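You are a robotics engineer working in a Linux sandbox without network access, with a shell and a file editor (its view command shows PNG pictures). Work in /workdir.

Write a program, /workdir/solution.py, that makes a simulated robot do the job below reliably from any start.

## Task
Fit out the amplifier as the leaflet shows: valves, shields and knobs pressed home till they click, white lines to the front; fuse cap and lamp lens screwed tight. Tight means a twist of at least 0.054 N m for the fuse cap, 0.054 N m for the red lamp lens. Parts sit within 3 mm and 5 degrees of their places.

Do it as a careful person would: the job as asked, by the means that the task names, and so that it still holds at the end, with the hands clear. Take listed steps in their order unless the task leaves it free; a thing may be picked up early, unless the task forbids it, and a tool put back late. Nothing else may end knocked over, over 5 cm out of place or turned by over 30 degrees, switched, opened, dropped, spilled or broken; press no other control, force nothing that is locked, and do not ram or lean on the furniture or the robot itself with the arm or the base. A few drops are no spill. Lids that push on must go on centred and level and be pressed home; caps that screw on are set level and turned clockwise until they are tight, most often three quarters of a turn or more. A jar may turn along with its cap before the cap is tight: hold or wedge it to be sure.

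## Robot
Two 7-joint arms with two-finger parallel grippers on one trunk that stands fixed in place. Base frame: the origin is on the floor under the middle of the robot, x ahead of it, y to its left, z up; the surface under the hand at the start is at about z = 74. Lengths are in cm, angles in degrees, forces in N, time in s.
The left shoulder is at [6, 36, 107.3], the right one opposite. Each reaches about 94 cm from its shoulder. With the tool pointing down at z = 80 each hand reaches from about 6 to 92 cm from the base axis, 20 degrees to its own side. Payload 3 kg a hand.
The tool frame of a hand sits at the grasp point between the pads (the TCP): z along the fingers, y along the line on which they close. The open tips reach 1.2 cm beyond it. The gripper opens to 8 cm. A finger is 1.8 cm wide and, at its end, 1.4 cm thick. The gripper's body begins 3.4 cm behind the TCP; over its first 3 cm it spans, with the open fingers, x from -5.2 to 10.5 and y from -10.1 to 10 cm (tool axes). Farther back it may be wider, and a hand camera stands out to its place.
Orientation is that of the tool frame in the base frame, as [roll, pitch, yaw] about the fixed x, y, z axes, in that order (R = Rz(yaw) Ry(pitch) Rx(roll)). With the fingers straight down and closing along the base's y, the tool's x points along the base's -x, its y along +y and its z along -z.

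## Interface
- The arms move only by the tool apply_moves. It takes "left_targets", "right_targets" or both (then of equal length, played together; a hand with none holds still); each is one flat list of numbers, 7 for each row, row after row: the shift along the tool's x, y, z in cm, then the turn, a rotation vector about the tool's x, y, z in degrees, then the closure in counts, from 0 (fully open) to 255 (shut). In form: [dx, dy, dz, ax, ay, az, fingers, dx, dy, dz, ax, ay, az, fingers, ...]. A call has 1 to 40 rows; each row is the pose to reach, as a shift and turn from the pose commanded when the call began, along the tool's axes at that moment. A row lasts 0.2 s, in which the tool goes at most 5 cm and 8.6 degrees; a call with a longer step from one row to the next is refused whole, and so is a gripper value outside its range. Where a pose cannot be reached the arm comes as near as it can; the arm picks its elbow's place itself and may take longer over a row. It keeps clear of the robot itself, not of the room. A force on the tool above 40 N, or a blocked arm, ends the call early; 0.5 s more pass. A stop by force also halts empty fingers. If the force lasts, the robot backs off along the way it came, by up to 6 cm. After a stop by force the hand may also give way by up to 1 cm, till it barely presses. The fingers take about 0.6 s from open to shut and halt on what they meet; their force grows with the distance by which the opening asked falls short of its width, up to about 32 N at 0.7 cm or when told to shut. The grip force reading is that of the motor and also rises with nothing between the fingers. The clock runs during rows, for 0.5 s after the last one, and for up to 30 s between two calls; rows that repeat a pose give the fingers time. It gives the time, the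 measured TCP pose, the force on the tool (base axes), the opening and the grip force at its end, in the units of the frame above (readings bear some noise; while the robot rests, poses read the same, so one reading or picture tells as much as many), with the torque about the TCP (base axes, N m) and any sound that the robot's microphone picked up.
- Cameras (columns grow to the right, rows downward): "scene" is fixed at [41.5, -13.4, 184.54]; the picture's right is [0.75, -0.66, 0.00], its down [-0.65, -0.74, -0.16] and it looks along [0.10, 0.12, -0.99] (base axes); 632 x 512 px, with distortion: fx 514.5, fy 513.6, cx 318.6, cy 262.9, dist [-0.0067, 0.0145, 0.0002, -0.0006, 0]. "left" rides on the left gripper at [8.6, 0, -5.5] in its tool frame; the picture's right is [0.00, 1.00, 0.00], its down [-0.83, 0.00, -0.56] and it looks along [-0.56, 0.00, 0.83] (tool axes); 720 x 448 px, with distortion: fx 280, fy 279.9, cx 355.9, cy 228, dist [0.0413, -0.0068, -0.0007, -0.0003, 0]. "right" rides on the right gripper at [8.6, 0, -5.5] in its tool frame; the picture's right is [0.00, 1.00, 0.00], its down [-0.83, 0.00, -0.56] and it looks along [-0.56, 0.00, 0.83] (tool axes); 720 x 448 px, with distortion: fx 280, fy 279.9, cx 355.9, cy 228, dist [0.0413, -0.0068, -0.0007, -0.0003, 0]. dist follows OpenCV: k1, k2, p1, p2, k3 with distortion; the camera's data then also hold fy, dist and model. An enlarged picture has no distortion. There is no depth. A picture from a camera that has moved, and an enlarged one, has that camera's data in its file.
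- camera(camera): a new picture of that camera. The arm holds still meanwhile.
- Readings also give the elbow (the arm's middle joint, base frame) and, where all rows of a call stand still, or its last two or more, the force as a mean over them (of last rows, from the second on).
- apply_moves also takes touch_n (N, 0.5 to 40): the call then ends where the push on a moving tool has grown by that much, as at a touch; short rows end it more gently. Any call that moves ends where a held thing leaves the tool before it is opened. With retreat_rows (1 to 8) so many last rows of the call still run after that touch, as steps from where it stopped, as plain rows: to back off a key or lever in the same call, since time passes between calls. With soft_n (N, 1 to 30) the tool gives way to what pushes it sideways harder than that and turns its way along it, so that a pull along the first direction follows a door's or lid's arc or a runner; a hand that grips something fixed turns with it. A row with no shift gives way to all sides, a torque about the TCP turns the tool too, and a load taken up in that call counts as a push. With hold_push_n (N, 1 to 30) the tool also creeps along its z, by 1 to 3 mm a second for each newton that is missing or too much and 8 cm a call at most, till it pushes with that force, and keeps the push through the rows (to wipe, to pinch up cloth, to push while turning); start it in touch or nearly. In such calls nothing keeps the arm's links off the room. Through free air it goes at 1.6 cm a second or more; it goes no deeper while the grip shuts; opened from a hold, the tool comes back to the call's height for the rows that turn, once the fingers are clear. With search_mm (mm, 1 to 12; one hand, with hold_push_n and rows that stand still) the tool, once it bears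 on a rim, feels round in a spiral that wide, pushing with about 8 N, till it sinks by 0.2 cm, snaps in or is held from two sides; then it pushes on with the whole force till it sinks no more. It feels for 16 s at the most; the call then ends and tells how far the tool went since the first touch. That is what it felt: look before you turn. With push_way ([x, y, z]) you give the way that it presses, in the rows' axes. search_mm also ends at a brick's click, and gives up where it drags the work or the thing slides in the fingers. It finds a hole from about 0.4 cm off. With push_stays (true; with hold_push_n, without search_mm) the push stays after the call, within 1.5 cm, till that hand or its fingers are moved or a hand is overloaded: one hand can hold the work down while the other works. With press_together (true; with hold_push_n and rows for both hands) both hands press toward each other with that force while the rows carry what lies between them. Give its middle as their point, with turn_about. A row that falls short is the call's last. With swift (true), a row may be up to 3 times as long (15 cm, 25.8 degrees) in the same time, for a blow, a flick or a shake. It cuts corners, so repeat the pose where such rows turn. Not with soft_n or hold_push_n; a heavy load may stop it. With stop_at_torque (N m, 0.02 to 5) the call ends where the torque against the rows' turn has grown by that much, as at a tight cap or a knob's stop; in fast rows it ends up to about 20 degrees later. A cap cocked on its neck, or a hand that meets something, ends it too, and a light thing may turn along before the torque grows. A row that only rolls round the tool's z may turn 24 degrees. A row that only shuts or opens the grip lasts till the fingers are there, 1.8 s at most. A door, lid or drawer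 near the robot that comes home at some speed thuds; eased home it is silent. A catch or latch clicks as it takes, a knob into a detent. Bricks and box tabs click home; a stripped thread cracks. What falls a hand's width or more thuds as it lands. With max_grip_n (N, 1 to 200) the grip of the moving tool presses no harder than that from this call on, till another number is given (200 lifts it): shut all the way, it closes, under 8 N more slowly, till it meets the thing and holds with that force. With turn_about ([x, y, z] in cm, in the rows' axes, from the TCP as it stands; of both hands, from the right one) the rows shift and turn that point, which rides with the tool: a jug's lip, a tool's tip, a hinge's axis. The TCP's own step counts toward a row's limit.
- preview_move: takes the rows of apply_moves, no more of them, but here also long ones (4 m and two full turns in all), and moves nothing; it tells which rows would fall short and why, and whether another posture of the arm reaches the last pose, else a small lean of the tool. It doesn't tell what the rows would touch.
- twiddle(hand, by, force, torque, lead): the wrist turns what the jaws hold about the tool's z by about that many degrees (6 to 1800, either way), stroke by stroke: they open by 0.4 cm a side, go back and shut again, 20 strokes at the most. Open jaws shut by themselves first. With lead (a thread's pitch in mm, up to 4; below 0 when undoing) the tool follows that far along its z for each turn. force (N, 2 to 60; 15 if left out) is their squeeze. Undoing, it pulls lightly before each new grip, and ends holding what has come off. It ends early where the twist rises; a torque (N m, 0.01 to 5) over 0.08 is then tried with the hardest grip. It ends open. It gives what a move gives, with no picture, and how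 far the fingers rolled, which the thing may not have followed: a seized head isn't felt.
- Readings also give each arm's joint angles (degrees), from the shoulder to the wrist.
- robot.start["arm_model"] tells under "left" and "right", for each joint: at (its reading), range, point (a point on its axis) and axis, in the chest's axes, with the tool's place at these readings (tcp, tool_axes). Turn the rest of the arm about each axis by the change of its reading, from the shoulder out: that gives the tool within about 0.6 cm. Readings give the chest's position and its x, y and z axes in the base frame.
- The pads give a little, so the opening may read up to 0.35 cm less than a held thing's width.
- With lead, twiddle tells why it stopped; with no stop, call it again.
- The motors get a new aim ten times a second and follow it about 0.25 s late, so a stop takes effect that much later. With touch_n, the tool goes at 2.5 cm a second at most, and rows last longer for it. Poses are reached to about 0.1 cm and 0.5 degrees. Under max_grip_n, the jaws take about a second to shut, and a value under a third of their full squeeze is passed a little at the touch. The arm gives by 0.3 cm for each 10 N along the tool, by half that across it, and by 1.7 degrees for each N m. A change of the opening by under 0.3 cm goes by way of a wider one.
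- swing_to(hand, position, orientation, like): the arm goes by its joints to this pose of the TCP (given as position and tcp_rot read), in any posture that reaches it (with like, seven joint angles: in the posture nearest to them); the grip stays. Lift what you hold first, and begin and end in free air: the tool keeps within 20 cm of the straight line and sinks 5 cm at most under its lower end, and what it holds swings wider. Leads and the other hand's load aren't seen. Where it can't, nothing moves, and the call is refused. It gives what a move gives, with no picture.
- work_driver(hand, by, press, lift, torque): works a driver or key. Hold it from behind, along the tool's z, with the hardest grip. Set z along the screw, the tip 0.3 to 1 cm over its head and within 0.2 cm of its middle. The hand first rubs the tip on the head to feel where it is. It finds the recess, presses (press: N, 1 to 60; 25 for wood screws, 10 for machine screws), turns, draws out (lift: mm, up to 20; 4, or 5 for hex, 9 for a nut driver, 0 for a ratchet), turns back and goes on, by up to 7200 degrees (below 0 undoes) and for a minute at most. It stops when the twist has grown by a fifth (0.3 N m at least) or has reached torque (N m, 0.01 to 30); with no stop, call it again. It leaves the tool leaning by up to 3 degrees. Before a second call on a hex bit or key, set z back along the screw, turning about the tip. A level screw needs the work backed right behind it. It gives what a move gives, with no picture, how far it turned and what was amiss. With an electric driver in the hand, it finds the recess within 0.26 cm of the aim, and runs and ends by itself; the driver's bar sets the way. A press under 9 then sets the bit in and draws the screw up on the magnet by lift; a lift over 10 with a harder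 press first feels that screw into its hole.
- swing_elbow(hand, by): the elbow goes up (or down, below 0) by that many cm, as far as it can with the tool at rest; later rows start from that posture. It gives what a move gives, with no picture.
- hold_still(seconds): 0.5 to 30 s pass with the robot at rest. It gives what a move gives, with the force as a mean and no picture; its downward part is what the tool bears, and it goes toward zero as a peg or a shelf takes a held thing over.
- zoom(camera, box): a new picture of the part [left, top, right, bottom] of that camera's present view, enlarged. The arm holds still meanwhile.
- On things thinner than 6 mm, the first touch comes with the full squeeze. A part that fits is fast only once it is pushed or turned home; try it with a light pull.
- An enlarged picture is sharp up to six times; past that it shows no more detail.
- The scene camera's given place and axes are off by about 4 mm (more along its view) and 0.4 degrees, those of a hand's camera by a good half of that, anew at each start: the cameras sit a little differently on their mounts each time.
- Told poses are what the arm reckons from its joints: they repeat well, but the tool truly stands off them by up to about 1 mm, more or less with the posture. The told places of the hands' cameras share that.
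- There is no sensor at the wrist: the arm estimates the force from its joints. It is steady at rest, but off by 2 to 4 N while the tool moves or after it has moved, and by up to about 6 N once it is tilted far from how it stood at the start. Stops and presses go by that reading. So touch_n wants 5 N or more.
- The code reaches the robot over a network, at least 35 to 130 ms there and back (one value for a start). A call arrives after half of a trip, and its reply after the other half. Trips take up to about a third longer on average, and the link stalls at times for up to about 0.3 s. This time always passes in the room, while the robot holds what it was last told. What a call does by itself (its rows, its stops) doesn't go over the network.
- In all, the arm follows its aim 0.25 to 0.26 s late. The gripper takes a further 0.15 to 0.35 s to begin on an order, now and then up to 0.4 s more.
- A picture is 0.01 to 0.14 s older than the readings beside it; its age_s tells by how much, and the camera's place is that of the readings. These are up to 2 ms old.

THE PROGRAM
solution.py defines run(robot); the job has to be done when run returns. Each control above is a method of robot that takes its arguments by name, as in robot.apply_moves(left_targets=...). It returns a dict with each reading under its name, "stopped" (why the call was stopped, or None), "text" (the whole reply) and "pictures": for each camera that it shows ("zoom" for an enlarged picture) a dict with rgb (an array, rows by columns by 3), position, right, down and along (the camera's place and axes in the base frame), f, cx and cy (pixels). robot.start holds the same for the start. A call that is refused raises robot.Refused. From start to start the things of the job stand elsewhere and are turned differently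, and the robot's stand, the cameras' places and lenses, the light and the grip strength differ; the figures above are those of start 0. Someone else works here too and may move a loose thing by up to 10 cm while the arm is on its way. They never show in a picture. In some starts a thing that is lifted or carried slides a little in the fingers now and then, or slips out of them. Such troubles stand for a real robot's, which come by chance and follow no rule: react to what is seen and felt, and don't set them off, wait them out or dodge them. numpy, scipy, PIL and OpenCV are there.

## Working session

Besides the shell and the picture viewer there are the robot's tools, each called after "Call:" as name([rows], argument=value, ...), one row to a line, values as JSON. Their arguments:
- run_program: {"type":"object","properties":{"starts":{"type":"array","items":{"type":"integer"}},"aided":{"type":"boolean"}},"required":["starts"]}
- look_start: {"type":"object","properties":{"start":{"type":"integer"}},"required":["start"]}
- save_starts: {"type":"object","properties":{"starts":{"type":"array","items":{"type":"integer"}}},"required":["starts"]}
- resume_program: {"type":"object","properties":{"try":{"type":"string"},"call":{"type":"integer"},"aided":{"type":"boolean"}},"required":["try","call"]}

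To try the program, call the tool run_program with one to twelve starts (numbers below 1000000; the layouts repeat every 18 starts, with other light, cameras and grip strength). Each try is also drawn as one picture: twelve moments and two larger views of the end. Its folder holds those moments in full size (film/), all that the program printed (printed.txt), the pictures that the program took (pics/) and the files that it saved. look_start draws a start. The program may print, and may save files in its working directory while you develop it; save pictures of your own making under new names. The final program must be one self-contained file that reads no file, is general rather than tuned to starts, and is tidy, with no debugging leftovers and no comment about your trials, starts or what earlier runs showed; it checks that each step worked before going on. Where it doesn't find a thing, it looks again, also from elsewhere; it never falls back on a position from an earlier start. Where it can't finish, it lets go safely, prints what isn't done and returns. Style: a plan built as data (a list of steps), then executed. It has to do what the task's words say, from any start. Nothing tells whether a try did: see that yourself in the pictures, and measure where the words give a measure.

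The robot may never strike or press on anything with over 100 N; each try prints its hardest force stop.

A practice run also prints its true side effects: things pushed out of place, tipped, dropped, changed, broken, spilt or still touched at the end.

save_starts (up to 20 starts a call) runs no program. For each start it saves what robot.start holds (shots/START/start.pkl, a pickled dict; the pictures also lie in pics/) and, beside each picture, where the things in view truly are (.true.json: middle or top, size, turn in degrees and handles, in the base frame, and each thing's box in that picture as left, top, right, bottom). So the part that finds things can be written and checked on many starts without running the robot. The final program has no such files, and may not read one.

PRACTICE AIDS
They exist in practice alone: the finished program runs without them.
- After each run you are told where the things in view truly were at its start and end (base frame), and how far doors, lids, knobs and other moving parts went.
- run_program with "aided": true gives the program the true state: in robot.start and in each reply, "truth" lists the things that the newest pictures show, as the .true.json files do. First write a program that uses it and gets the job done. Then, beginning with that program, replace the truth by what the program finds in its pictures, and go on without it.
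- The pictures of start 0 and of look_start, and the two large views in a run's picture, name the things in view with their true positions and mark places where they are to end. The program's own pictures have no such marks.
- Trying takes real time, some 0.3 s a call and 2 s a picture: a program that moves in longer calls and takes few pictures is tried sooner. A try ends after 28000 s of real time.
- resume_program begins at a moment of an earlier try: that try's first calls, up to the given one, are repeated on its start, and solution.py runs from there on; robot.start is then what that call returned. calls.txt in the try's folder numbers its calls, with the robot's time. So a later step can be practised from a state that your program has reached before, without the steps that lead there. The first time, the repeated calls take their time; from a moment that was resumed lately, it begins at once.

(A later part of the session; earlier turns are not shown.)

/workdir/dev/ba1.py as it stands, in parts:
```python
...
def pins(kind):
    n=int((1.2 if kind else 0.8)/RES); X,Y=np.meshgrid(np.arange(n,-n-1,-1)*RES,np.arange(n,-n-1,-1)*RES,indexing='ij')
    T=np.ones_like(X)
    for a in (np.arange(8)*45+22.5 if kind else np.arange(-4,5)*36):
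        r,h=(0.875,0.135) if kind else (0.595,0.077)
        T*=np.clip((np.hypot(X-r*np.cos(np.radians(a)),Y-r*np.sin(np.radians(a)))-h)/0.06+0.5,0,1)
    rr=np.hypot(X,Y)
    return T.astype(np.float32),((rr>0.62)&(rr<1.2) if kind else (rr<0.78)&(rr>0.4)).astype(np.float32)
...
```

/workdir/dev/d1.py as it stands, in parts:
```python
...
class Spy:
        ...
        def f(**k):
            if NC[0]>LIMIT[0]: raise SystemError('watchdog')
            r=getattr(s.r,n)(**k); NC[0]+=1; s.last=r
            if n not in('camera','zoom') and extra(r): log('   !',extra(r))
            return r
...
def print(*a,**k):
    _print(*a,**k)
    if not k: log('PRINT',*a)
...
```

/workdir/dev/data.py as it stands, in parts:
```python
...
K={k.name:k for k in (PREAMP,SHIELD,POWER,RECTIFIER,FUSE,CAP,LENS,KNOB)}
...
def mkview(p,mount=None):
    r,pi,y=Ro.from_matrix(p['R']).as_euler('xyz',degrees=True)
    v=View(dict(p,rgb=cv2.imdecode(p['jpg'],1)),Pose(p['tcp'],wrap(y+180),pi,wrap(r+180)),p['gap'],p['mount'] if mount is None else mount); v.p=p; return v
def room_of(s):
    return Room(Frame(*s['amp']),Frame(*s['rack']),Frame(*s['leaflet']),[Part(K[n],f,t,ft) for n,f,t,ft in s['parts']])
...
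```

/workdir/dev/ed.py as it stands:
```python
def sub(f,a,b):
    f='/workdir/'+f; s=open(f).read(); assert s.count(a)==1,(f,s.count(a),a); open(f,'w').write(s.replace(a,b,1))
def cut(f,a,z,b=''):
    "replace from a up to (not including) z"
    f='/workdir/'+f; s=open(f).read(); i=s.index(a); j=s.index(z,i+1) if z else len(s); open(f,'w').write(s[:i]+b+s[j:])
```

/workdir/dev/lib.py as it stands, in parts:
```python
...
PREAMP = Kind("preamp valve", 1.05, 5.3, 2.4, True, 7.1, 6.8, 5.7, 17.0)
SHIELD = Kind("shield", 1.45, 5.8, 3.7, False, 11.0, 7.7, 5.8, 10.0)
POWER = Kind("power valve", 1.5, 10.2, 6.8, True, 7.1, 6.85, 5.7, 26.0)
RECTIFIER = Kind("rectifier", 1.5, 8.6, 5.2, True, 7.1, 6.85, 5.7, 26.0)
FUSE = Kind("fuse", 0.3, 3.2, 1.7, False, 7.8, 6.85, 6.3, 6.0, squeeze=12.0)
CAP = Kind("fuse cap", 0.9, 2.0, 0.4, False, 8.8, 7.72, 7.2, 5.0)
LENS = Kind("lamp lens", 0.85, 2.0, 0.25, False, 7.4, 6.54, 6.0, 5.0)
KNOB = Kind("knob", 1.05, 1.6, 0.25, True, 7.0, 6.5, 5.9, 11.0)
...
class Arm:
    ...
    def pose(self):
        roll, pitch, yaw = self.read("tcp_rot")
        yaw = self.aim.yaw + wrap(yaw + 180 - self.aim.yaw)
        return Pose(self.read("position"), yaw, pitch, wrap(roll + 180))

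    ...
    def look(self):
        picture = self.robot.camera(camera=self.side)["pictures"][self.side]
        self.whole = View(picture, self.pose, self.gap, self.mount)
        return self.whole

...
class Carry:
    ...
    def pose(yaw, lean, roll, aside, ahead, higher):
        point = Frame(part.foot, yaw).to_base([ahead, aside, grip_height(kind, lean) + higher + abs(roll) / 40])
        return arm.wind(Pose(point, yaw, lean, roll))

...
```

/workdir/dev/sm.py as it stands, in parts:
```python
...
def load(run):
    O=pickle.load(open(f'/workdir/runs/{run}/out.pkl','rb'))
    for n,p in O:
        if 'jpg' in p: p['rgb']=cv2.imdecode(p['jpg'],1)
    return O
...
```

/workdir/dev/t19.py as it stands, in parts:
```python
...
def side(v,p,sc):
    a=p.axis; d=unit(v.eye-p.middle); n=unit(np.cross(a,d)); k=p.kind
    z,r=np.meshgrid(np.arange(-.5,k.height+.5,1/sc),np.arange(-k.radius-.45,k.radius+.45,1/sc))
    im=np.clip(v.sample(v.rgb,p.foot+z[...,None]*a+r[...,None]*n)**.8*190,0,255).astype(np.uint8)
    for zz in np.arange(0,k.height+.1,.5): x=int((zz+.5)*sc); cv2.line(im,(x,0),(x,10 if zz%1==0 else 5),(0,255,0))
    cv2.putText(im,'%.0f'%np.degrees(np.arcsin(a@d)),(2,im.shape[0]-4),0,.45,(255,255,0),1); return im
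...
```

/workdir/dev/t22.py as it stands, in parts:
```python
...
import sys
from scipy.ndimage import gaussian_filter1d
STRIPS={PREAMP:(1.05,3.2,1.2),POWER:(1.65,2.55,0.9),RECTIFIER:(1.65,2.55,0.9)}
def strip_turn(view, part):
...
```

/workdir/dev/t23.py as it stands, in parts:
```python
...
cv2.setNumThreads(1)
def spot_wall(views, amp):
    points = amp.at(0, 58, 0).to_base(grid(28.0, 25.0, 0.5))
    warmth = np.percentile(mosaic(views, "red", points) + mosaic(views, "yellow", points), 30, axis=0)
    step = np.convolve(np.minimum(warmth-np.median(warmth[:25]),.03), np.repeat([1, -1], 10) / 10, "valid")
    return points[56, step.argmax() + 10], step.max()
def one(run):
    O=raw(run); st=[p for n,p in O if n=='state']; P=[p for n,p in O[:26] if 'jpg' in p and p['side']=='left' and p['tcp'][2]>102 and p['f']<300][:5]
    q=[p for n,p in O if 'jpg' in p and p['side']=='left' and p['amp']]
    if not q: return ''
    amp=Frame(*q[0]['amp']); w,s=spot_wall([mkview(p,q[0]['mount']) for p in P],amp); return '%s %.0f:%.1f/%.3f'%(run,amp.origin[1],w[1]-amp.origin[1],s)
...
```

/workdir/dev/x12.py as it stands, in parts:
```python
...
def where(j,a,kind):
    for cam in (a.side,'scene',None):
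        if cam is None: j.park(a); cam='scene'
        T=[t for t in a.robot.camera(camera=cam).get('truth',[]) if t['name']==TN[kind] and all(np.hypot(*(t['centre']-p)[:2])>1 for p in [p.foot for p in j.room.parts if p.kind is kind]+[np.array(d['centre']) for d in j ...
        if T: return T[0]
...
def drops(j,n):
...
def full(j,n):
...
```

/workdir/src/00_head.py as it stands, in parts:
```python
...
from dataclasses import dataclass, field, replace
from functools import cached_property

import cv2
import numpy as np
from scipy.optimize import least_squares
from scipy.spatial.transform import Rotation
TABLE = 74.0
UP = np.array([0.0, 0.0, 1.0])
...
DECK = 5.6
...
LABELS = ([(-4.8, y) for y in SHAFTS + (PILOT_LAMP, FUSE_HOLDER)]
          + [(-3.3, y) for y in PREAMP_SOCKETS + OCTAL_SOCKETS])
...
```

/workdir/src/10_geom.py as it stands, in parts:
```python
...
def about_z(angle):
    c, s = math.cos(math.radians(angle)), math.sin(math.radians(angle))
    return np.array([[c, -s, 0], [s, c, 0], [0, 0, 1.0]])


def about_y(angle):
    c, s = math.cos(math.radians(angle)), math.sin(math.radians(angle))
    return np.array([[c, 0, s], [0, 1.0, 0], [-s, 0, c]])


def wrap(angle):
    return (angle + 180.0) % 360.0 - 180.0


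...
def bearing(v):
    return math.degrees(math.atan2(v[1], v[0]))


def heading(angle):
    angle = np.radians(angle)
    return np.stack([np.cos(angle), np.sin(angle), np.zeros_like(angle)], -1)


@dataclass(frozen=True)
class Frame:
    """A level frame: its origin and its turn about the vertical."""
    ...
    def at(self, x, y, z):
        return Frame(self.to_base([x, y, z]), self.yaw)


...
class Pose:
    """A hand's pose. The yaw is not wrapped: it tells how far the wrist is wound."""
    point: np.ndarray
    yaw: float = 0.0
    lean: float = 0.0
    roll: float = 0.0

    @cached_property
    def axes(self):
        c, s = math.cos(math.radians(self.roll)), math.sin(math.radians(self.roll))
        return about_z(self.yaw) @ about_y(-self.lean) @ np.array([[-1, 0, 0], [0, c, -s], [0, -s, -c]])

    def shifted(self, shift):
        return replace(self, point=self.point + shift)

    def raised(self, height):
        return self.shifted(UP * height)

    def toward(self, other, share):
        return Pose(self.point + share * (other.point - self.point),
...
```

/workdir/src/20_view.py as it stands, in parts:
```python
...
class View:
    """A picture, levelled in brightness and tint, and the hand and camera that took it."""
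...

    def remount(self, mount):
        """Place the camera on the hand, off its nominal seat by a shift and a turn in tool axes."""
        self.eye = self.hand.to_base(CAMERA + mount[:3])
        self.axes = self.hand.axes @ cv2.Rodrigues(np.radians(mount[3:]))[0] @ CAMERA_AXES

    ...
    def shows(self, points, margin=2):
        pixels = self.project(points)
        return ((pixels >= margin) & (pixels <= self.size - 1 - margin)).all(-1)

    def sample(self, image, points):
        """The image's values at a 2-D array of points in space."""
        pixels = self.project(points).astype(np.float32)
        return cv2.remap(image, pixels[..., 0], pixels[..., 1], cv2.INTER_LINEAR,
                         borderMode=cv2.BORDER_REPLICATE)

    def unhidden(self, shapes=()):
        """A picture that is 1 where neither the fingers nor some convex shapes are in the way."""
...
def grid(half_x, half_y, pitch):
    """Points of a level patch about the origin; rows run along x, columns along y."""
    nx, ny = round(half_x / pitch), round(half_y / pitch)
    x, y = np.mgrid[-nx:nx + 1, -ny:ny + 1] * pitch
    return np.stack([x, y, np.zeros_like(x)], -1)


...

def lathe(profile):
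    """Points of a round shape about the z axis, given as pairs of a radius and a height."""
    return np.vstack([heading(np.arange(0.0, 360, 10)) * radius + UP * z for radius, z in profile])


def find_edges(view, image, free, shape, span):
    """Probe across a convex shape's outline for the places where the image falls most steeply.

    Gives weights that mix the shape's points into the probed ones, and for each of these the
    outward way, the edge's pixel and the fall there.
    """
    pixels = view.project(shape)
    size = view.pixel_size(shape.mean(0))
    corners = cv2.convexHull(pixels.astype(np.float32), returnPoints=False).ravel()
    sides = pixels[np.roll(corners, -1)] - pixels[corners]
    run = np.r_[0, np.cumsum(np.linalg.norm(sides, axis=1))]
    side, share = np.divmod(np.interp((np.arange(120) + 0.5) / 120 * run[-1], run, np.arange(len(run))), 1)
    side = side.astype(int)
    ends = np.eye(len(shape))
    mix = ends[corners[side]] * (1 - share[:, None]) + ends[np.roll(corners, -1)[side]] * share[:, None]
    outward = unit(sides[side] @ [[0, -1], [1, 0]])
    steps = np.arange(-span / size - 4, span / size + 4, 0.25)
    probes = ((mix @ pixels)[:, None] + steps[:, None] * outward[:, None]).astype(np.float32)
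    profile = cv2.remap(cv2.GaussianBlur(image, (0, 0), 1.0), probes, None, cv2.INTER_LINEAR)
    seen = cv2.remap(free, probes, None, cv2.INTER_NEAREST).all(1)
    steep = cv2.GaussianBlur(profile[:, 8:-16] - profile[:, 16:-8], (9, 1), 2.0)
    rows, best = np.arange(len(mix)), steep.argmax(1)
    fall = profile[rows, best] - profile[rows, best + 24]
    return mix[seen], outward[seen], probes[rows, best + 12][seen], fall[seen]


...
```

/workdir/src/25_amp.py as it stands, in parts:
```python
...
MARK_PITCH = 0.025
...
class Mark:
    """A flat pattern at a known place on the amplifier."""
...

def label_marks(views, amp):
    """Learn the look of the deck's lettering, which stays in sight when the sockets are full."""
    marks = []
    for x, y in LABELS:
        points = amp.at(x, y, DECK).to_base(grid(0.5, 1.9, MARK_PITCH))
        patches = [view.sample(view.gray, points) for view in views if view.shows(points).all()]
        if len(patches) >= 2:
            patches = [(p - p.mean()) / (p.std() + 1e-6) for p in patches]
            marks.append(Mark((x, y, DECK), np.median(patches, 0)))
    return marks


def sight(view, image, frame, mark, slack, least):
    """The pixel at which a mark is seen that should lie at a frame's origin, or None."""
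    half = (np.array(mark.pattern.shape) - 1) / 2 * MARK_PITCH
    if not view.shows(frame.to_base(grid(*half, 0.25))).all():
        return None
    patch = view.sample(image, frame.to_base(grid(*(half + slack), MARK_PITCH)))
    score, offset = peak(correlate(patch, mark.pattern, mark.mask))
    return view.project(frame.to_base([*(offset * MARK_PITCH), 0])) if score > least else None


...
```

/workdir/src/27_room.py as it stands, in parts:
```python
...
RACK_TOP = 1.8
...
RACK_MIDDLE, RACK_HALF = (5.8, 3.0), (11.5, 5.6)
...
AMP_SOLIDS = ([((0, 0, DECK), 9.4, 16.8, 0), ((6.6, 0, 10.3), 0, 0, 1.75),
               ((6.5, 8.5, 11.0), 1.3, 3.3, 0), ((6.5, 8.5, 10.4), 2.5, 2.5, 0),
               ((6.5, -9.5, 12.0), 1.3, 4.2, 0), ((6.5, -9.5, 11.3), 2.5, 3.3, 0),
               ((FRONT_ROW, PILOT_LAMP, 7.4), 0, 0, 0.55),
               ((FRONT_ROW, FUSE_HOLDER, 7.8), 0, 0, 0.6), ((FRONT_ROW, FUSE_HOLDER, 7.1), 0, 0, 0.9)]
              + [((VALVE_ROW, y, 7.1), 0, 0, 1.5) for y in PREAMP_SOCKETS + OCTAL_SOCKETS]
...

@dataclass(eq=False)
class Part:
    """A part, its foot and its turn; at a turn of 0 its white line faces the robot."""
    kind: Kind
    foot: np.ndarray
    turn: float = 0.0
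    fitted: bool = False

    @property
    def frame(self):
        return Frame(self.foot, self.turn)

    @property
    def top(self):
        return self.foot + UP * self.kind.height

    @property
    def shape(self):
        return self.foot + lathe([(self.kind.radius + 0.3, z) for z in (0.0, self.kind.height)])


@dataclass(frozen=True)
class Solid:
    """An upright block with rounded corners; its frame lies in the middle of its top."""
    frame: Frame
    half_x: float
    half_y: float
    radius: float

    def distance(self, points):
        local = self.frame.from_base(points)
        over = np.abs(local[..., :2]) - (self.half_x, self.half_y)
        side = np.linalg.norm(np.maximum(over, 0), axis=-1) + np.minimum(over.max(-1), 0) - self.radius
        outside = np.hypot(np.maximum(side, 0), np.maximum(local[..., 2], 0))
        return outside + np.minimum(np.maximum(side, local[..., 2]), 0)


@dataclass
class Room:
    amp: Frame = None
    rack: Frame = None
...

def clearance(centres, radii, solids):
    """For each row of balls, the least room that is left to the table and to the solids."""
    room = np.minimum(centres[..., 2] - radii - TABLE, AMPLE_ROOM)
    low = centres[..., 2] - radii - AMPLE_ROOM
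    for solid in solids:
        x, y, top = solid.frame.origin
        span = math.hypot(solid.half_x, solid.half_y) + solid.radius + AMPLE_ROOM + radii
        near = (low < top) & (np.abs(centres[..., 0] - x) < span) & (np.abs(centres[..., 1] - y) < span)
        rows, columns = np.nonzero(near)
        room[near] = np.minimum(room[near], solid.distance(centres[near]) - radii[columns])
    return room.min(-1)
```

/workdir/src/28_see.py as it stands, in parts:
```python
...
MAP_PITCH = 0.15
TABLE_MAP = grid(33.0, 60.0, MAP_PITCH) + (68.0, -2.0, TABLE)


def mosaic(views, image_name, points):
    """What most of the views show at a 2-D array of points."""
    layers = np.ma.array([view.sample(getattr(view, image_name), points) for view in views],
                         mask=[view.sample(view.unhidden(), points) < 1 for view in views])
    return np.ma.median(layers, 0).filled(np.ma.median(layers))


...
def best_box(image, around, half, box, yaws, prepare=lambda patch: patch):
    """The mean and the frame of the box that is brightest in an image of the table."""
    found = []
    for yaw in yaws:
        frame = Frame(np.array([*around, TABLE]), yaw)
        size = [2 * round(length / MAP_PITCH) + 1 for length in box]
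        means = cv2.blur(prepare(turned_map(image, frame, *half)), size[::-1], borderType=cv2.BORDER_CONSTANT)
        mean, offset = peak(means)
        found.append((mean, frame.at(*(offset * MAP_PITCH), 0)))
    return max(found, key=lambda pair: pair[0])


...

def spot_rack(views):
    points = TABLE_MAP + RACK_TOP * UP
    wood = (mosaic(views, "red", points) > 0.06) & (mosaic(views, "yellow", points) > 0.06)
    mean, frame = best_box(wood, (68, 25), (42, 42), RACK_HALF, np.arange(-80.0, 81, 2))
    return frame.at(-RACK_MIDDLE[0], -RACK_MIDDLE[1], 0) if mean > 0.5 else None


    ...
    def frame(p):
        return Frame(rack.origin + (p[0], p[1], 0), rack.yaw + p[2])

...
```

View /workdir/v/a.png

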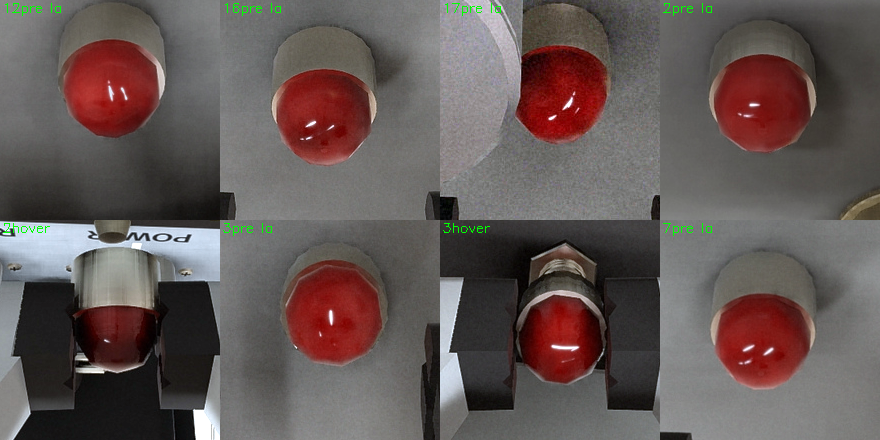

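```bash
cd /workdir && cp -r src /workdir/dev/src_023 && cd dev && python3 - <<'E'
from ed import *
sub('src/00_head.py','from functools import cached_property\n','from functools import cached_property\nfrom itertools import chain, islice, product\n')
sub('src/00_head.py','from scipy.optimize','from scipy.ndimage import gaussian_filter1d\nfrom scipy.optimize')

# ---- geometry
sub('src/10_geom.py','''@dataclass(frozen=True)
class Frame:''','''def best_of(scored):
    """Of pairs of a score and a thing, the one with the highest score."""
    return max(scored, key=lambda pair: pair[0], default=(0.0, None))


def lathe(profile):
    """Points of a round shape about the z axis, given as pairs of a radius and a height."""
    return np.vstack([heading(np.arange(0.0, 360, 10)) * radius + UP * z for radius, z in profile])


def drum(radius, low, high):
    return lathe(((radius, low), (radius, high)))


def dome(radius, low, high):
    return lathe([(radius * way[0], low + (high - low) * way[1]) for way in heading([0, 25, 50, 80])])


@dataclass(frozen=True)
class Frame:''')
cut('src/20_view.py','def lathe(profile)','def find_edges')
sub('src/20_view.py','''    def remount(self, mount):''','''    @cached_property
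    def colours(self):
        return np.dstack([self.shade, 4 * self.red, 4 * self.yellow])

    def remount(self, mount):''')

# ---- amplifier
cut('src/25_amp.py','def label_marks','def sight(view','''def label_marks(view, amp):
    """Learn the look of the deck's lettering, which stays in sight when the sockets are full."""
    patches = {(x, y, DECK): amp.at(x, y, DECK).to_base(grid(0.5, 1.9, MARK_PITCH)) for x, y in LABELS}
    return [Mark(place, view.sample(view.gray, points))
            for place, points in patches.items() if view.shows(points).all()]


''')

# ---- room
cut('src/27_room.py','@dataclass(eq=False)\nclass Part','@dataclass(frozen=True)\nclass Solid')
cut('src/27_room.py','@dataclass\nclass Room','def clearance','''@dataclass(eq=False)
class Part:
    """A part and its pose. At a turn of 0 its white line faces the robot; it tilts as a hand leans."""
    kind: Kind
    foot: np.ndarray
    turn: float = 0.0
    tilt: float = 0.0
    fitted: bool = False

    @property
    def axes(self):
        return about_z(self.turn) @ about_y(-self.tilt)

    @property
    def middle(self):
        return self.to_base(UP * self.kind.height / 2)

    @property
    def top(self):
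        return self.to_base(UP * self.kind.height)

    @property
    def solid(self):
        top = Frame(np.r_[self.middle[:2], self.shape()[:, 2].max()], self.turn)
        length = self.kind.height / 2 * abs(math.sin(math.radians(self.tilt)))
        return Solid(top, max(length - 0.7 * self.kind.radius, 0.0), 0, self.kind.radius)

    def shape(self, margin=0.0):
        return self.to_base(drum(self.kind.radius + margin, -margin, self.kind.height + margin))

    def to_base(self, points):
        return np.asarray(points, float) @ self.axes.T + self.foot

    def from_base(self, points):
        return (np.asarray(points, float) - self.foot) @ self.axes

    def moved(self, shift, turn=0.0, tilt=0.0):
        """The same part, shifted, and turned and tilted about its middle."""
        part = replace(self, turn=self.turn + turn, tilt=self.tilt + tilt)
        return replace(part, foot=part.foot + self.middle - part.middle + shift)

    def resting(self, floor):
        return self.moved(UP * (floor - self.shape()[:, 2].min()))

    def take_pose(self, other):
        self.foot, self.turn, self.tilt = other.foot, other.turn, other.tilt

    def among(self, parts, within):
        return any(part.kind is self.kind and math.dist(part.middle, self.middle) < within for part in parts)


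@dataclass
class Room:
    amp: Frame = None
    rack: Frame = None
    leaflet: Frame = None
    wall: Frame = None
    parts: list = field(default_factory=list)
    clutter: list = field(default_factory=list)

    def loose(self):
        return [part for part in self.parts if not part.fitted]

    def bases(self):
        """The solids that parts may rest on, beside the table."""
        return [Solid(self.amp.at(*AMP_SOLIDS[0][0]), *AMP_SOLIDS[0][1:]),
                Solid(self.rack.at(*RACK_MIDDLE, RACK_TOP), *RACK_HALF, 0)]

    def floor(self, points):
        """The height of what lies under some points."""
        return np.max([np.where(base.distance(points * (1, 1, 0)) < 0, base.frame.origin[2], TABLE)
                       for base in self.bases()], 0)

    def shift_bases(self, amp, rack):
        """Note new places of the amplifier and the rack, and of the parts on them."""
        for base, old, new in zip(self.bases(), (self.amp, self.rack), (amp, rack)):
            for part in self.parts:
                if base.distance(part.middle * (1, 1, 0)) < 0:
                    part.foot, part.turn = new.to_base(old.from_base(part.foot)), part.turn + new.yaw - old.yaw
        self.amp, self.rack = amp, rack

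    def solids(self, without=None):
        if self.amp is None:
            return [Solid(Frame(np.array([70.0, 0.0, TABLE + 18])), 40, 60, 0)]
        solids = [Solid(self.amp.at(*top), *plan) for top, *plan in AMP_SOLIDS]
        solids += [part.solid for part in self.parts if part is not without]
        if self.rack:
            solids.append(self.bases()[1])
        if self.leaflet:
            solids += [Solid(self.leaflet.at(10 + 0.5 * (z - 2), 0, z), 10, 21.2, 0)
                       for z in (2, 4, 6, 9, 12, 16, 20, 24, 28)]
        if self.wall:
            solids.append(Solid(self.wall.at(0, 20, 100), 80, 23, 0))
        return solids + self.clutter


''')

# ---- seeing
sub('src/28_see.py','''TABLE_MAP = grid(33.0, 60.0, MAP_PITCH) + (68.0, -2.0, TABLE)
''','''TABLE_MAP = grid(33.0, 60.0, MAP_PITCH) + (68.0, -2.0, TABLE)
WIDE_MAP = grid(40.0, 66.0, MAP_PITCH) + (64.0, 2.0, TABLE)
''')
sub('src/28_see.py','    return max(found, key=lambda pair: pair[0])','    return best_of(found)')
sub('src/28_see.py','def spot_rack(views):','''def spot_wall(views, amp):
    """The foot of the wall to the left of the amplifier, which is warmer in tint than the table, or None."""
    points = amp.at(0, 58, 0).to_base(grid(28.0, 25.0, 0.5))
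    warmth = np.percentile(mosaic(views, "red", points) + mosaic(views, "yellow", points), 30, axis=0)
    step = np.convolve(np.minimum(warmth - np.median(warmth[:25]), 0.03), np.repeat([0.1, -0.1], 10), "valid")
    return Frame(points[len(points) // 2, step.argmax() + 10], amp.yaw) if step.max() > 0.013 else None


def spot_rack(views):''')
open('/workdir/src/28_see.py','a').write('''

# The radius on which a valve's white line lies, the height of its middle and half its length.
STRIPS = {PREAMP: (1.05, 3.2, 1.2), POWER: (1.65, 2.55, 0.9), RECTIFIER: (1.65, 2.55, 0.9)}


def strip_turn(view, part):
    """The turn of the white line on an upright valve, or None if the line is on its far side."""
    (radius, height, half), pitch, width = STRIPS[part.kind], 0.01, 26
    facing = bearing(view.eye - part.foot)
    across = heading(facing + 90)

    def slopes(shift, slant, length, points):
        axis = shift * across + (UP + slant * across) * np.linspace(-length, length, 60)[:, None, None]
        shade = view.sample(view.shade, part.foot + UP * height + axis + points)
        return gaussian_filter1d(shade, 2.5, order=1, mode="nearest")

    def symmetry(axis):
        rim = across * np.arange(0.7 * radius, radius + 0.08, pitch)[:, None]
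        return np.prod([np.tanh(slopes(*axis, 2 * half, side * rim) / 0.025) for side in (-1, 1)], 0).sum()

    axis = max(product(np.arange(-0.35, 0.35, pitch), np.arange(-0.04, 0.045, 0.01)), key=symmetry)
    angles = facing + np.degrees(np.arange(-1.2, 1.2, pitch / radius))
    slope = np.median(slopes(*axis, half, heading(angles) * (radius + 0.02)), 0)
    rise, fall = np.maximum(slope[:-width], 0), -slope[width:]
    best = np.argmax(rise * fall)
    return wrap(angles[best + width // 2] + 180) if min(rise[best], fall[best]) > 0.04 else None
''')
open('/workdir/src/29_stray.py','w').write('''

# ---------------------------------------------------------------- seeing parts that have strayed

# Colours, as in View.colours.
HOLE, BLACK, DARK, GLASS, STEEL, WHITE = ((shade, 0, 0) for shade in (-2.3, -1.6, -1.3, -0.9, 0.1, 0.45))
NICKEL, RED, CREAM = (-0.3, 0.08, 0.12), (-0.65, 1.6, 0.06), (0.1, 0.16, 0.48)


def valve_looks(radius, pin_ring, neck, low, high, top):
    """A valve's glass, its getter, its plate between two mica discs, and its pins."""
    shoulder = top - 0.93 * radius
    return [(GLASS, np.vstack([drum(radius, neck, neck), dome(radius, shoulder, top)])),
            (DARK, dome(0.94 * radius, shoulder, top - 0.06)),
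            (DARK, drum(0.57 * radius, low + 0.05, high - 0.05)),
            *((NICKEL, drum(0.86 * radius, z - 0.05, z + 0.05)) for z in (low, high)),
            *((NICKEL, drum(0.09 * pin_ring, 0.1, min(neck, 1.25)) + way * pin_ring)
              for way in heading(np.arange(10.0, 360, 60)))]


def octal_base(colour):
    return [(colour, drum(0.4, 0, 1.25)), (colour, drum(1.63, 1.25, 3.8))]


# Coloured convex pieces; the first is painted first, the others from far to near.
LOOKS = {
    PREAMP: valve_looks(1.05, 0.6, 0.68, 1.55, 3.45, 5.27),
    POWER: valve_looks(1.5, 0.88, 3.8, 4.6, 8.15, 10.2) + octal_base(BLACK),
    RECTIFIER: valve_looks(1.5, 0.88, 3.8, 4.6, 6.9, 8.6) + octal_base(RED),
    SHIELD: [(STEEL, drum(1.45, 0, 5.7)), (DARK, drum(1.3, 0, 0)), (NICKEL, drum(1.35, 5.7, 5.8)),
             (BLACK, drum(0.7, 5.8, 5.8))],
    FUSE: [(WHITE, drum(0.3, 0.72, 2.48)), (STEEL, drum(0.32, 0, 0.72)), (STEEL, drum(0.32, 2.48, 3.2))],
    CAP: [(BLACK, drum(0.9, 0, 2.0)), (HOLE, drum(0.65, 0, 0))],
    LENS: [(NICKEL, drum(0.85, 0, 1.0)), (DARK, drum(0.62, 0, 0)), (RED, dome(0.78, 1.0, 2.0))],
    KNOB: [(CREAM, drum(1.0, 0.2, 1.6)), (CREAM, drum(1.15, 0, 0.2)), (GLASS, drum(0.35, 0, 0)),
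           (DARK, drum(0.88, 1.6, 1.6))],
}


def paint(view, part, floor, cells, pitch):
    """How a part would look on a level patch through its middle: its colours and its cover."""
    image = np.zeros((2 * cells + 1, 2 * cells + 1, 4), np.float32)
    middle, eye_height = part.middle, part.from_base(view.eye)[2]
    for colour, piece in sorted(LOOKS[part.kind], reverse=True,
                                key=lambda look: (look[0] is GLASS, abs(look[1][:, 2].mean() - eye_height))):
        rays = np.maximum(part.to_base(piece), (-np.inf, -np.inf, floor)) - view.eye
        flat = view.eye + rays * (middle[2] - view.eye[2]) / rays[:, 2:] - middle
        corners = ((flat[:, 1::-1] / pitch + cells) * 16).astype(np.int32)
        cv2.fillConvexPoly(image, cv2.convexHull(corners), (*colour, 1), shift=4)
    return image


def edge_ways(image, faint):
    """The ways in which an image's edges run, as vectors at twice their angle and up to 1 long."""
    a, b = np.gradient(cv2.GaussianBlur(image, (0, 0), 1.2), axis=(0, 1))
    ways = np.dstack([(a * a - b * b).sum(-1), 2 * (a * b).sum(-1)])
    return ways / ((a * a + b * b).sum(-1, keepdims=True) + faint ** 2)


def match(views, part, room, reach):
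    """The part, shifted level by up to a reach to where the views best show it, and a score for that."""
    def slide(image, pattern):
        return cv2.matchTemplate(np.float32(image), np.float32(pattern), cv2.TM_CCORR)

    kind, scores = part.kind, 0
    pitch = max(kind.radius / 14, 0.045)
    cells, more = round((0.75 * math.hypot(kind.height, 2 * kind.radius) + 0.3) / pitch), round(reach / pitch)
    points = grid((cells + more) * pitch, (cells + more) * pitch, pitch) + part.middle
    floor = min(room.floor(part.middle), part.middle[2])
    for view in views:
        model, seen = paint(view, part, floor, cells, pitch), view.sample(view.colours, points)
        edges, cover, hues = edge_ways(model, 0.12), model[..., 3:] / model[..., 3].sum(), model[..., :3]
        misfit = slide((seen ** 2).sum(-1), cover) - 2 * slide(seen, cover * hues) + (cover * hues ** 2).sum()
        scores += slide(edge_ways(seen, 0.03), edges) / np.linalg.norm(edges, axis=-1).sum() - 0.15 * misfit
    cell = np.unravel_index(scores.argmax(), scores.shape)
    return scores[cell] / len(views), part.moved((*(np.subtract(cell, more) * pitch), 0))


def refine(views, part, room, strides):
    """Climb from a pose of a part to the nearest one that fits the views best."""
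    score, part = match(views, part, room, 0.4)
    steps = [(0.3, 0, 0)] if part.tilt in (0, 180) else [(0, 5, 0), (0, 0, 5), (0.3, 0, 0)]
    for stride, (rise, turn, tilt) in product(strides, steps):
        tries = [part.moved(UP * rise * by, turn * by, tilt * by) for by in (stride, -stride)]
        score, part = best_of([(score, part)] + [match(views, one, room, 0.2 + 0.2 * stride) for one in tries])
    return score, part


def find_part(views, guess, room):
    """A score and the pose of a part that stands or lies near a guess and is none of those known."""
    kind = guess.kind
    attitudes = [(0, 0), (0, 180)] + [(turn, 90) for turn in range(0, 360, 12)]
    floors = np.unique(room.floor(guess.middle + grid(2.0, 2.0, 2.0)))
    poses = [guess] + [guess.moved(0, turn, tilt - guess.tilt).resting(floor)
                       for (turn, tilt), floor in product(attitudes, floors)]
    rough = sorted((match(views, pose, room, 2.2) for pose in poses), key=lambda pair: -pair[0])
    fresh = [part for _, part in rough if not part.among(room.parts, 1.8 * kind.radius)]
    _, part = best_of(refine(views, part, room, (2, 1, 0.5)) for part in fresh[:4])
    if part is None:
        return 0.0, guess
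    ends = (part, part.moved(0, 180, 180 - 2 * part.tilt))
    return best_of(refine(views, one, room, (1, 1, 0.5, 0.25)) for one in ends if kind is not FUSE or one.tilt <= 90)


def spot_changes(before, after, kind, room, explained):
    """Places where two sets of the same views differ as by such a part, but for some shapes."""
    points = np.dstack([WIDE_MAP[..., :2], room.floor(WIDE_MAP) + kind.radius])
    layers = []
    for old, new in zip(before, after):
        change = cv2.GaussianBlur(new.sample(new.colours, points) - old.sample(old.colours, points), (0, 0), 1)
        change -= np.median((new.colours - old.colours)[::4, ::4], (0, 1))
        layer = np.clip((np.linalg.norm(change, axis=-1) - 0.13) / 0.3, 0, 1)
        layer *= new.sample(new.unhidden(explained), points) == 1
        layers.append(cv2.GaussianBlur(layer, (0, 0), 0.5 * kind.radius / MAP_PITCH))
    scores, found = np.sort(layers, 0)[-4:].mean(0), []
    while len(found) < 12 and scores.max() > 0.2:
        cell = np.unravel_index(scores.argmax(), scores.shape)
        blobs = cv2.connectedComponents(np.uint8(scores > 0.4 * scores[cell]))[1]
        near = np.linalg.norm((points - points[cell])[..., :2], axis=-1) < kind.height + kind.radius
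        blob = near & (blobs == blobs[cell])
        found.append((float(scores[cell]), points[blob].mean(0)))
        scores[cv2.dilate(np.uint8(blob), np.ones((9, 9), np.uint8)) > 0] = 0
    return found
''')
sub('src/29_stray.py','# Coloured convex pieces; the first is painted first, the others from far to near.','# Each kind of part as convex pieces with their colours.')
E
cd /workdir && ./build.sh && cd dev && cat > t18.py <<'E'
from data import *
import time,sys
from multiprocessing import Pool
cv2.setNumThreads(1)
S=pickle.load(open('/workdir/survey/drops.pkl','rb'))
def one(i):
    s=S[i]; V=[mkview(p) for p in s['V']]; k=K[s['kind']]; c=np.array(s['t']['centre']); R=np.random.default_rng(i); room=room_of(s['state']); room.parts=[]
    G=lambda k:Part(k,c+R.uniform(-1.2,1.2,3)).resting(room.floor(c))
    sc,p=find_part(V,G(k),room); KK=[q for q in K.values() if q is not k]
    return k.name,sc,np.linalg.norm((p.middle-c)[:2]),p.tilt-s['t']['tilt'],[(q.name,find_part(V,G(q),room)[0],k.name[:2]+k.name[-1]) for q in (KK[i%7],KK[(i+3)%7])],(i,p.foot,p.turn,p.tilt)
with Pool(2) as P: R=P.map(one,[i for i,s in enumerate(S) if s['V']],1)
for k in K:
    print(k,'TRUE',*['%.2f%s'%(r[1],'(!%.1f %.0f)'%r[2:4]*bool(r[2]>.3 or abs(r[3])>5)) for r in R if r[0]==k],'\n   FALSE',*sorted(['%.2f%s'%f[1:] for r in R for f in r[4] if f[0]==k])[::-1][:12])
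pickle.dump([r[5] for r in R],open('/workdir/survey/dropfit2.pkl','wb'))
E
sed -i 's/Room(Frame(\*s\[.amp.\]),Frame(\*s\[.rack.\]),Frame(\*s\[.leaflet.\]),\[Part(K\[n\],f,t,ft)/Room(Frame(*s["amp"]),Frame(*s["rack"]),Frame(*s["leaflet"]),Frame(*s["amp"]).at(0,59.5,0),[Part(K[n],f,t,0.,ft)/' data.py; grep -n "return Room" data.py; cat world.py
export OMP_NUM_THREADS=1 OPENBLAS_NUM_THREADS=1; time timeout 570 python3 t18.py
```

```text
14:    return Room(Frame(*s["amp"]),Frame(*s["rack"]),Frame(*s["leaflet"]),Frame(*s["amp"]).at(0,59.5,0),[Part(K[n],f,t,0.,ft) for n,f,t,ft in s['parts']])
import pickle,sys,time
sys.path.insert(0,'/workdir/dev')
from lib import *
np.set_printoptions(precision=2,suppress=True,linewidth=200)
W=pickle.load(open('/workdir/dev/world.pkl','rb'))
W[11]['T']['red lamp lens']=[[42.8,-30.6,74,0]]; W[14]['T']['red lamp lens']=[[53,-35,74,0]]; W[9]['T']['red lamp lens']=[[45.8,-24.2,74,0]]
NAMES={'small preamp valve':PREAMP,'valve shield':SHIELD,'black power valve':POWER,'red rectifier valve':RECTIFIER,'fuse':FUSE,'fuse cap':CAP,'red lamp lens':LENS,'cream knob':KNOB}
def mkroom(n):
    w=W[n]; r=Room(Frame(w['amp'][0].round(0),0.0),None,Frame(*w['leaf']))
    for name,L in w['T'].items():
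        for x,y,z,t in L: r.parts.append(Part(NAMES[name],np.array([x,y,z]),t))
    p=min((p for p in r.parts if p.kind is PREAMP),key=lambda p:p.foot[0]); r.rack=Frame(np.r_[p.foot[:2],74],p.turn)
    return r
def mkarms():
    rd={'left_position':[50,30,105],'right_position':[50,-30,105],'left_tcp_rot':[180,0,-180],'right_tcp_rot':[180,0,-180],'left_finger_gap':8,'right_finger_gap':8}
    rd=pickle.load(open('/workdir/shots/0/start.pkl','rb'))
    return Arm(None,'left',rd),Arm(None,'right',rd)
STEPS=[(PREAMP,VALVE_ROW,y) for y in PREAMP_SOCKETS]+[(SHIELD,VALVE_ROW,y) for y in PREAMP_SOCKETS]+[(k,VALVE_ROW,y) for k,y in zip((POWER,POWER,RECTIFIER),OCTAL_SOCKETS)]+[(FUSE,FRONT_ROW,FUSE_HOLDER),(CAP,FRONT_ROW,FUSE_HOLDER),(LENS,FRONT_ROW,PILOT_LAMP)]+[(KNOB,FRONT_ROW,y) for y in SHAFTS]
def mkpose(tcp,R):
    roll,pitch,yaw=Rotation.from_matrix(R).as_euler('xyz',degrees=True); return Pose(np.array(tcp),wrap(yaw+180),pitch,wrap(roll+180))
def V(p,m=np.zeros(6)): return View(p,mkpose(p['tcp'],p['R']) if 'tcp' in p else None,p.get('gap',8),m)
def loadpic(f):
    import json; p=json.load(open(f[:-4]+'.json')); p['rgb']=cv2.imread(f)[...,::-1]; return p
def V0(p):
    h=mkpose(p['tcp'],p['R']); return View(p,h,p.get('gap',8),np.r_[h.from_base(p['position'])-CAMERA,0,0,0])
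preamp valve TRUE 0.32 0.38 0.37 0.28 0.43 0.32 
   FALSE 0.37knb 0.21knb 0.15knb 0.15fup 0.14knb 0.08shd 0.08shd 0.08knb 0.01fue
shield TRUE 0.51 0.34 0.52 0.51 0.48 0.47 0.53 0.48 
   FALSE 0.33rer 0.29knb 0.21knb 0.20pre 0.17rer 0.17knb 0.16pre 0.16knb 0.15fup 0.14fup 0.10poe
power valve TRUE 0.51 0.43 0.42 0.49 0.28 
   FALSE 0.14knb 0.10fue 0.02shd 0.02pre 0.01shd 0.00knb 0.00fup -0.14knb
rectifier TRUE 0.44 0.42 
   FALSE 0.29fue 0.26poe 0.20poe 0.15poe 0.06pre 0.05shd -0.13knb -0.11fue -0.08fup -0.07knb -0.05shd -0.02pre
fuse TRUE 0.52(!1.8 -90) 0.59 0.58 0.58 
   FALSE 0.36shd 0.31shd 0.31shd 0.30poe 0.23pre 0.23knb 0.19shd 0.19knb 0.17knb 0.16knb 0.13knb 0.13fup
fuse cap TRUE 0.73 0.75 0.40 0.82 
   FALSE 0.41knb 0.38knb 0.33pre 0.32rer 0.31pre 0.29pre 0.25poe 0.07knb
lamp lens TRUE 
   FALSE 0.35knb 0.34shd 0.26pre 0.22fup 0.17rer 0.17poe 0.13knb 0.09shd 0.09fup 0.03poe 0.02fue
knob TRUE 0.67 0.64 0.59 0.64 0.61 0.66 0.50 0.54 0.70 0.57(!0.1 7) 0.62 0.64 
   FALSE 0.41fue 0.28pre 0.27shd 0.27poe 0.22shd 0.20shd 0.18shd 0.17poe 0.12pre 0.12fue/workdir/dev/lib.py:864: RuntimeWarning: invalid value encountered in divide
  scores += slide(edge_ways(seen, 0.03), edges) / np.linalg.norm(edges, axis=-1).sum() - 0.15 * misfit

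real	4m22.372s
user	8m35.154s
sys	0m0.711s
```

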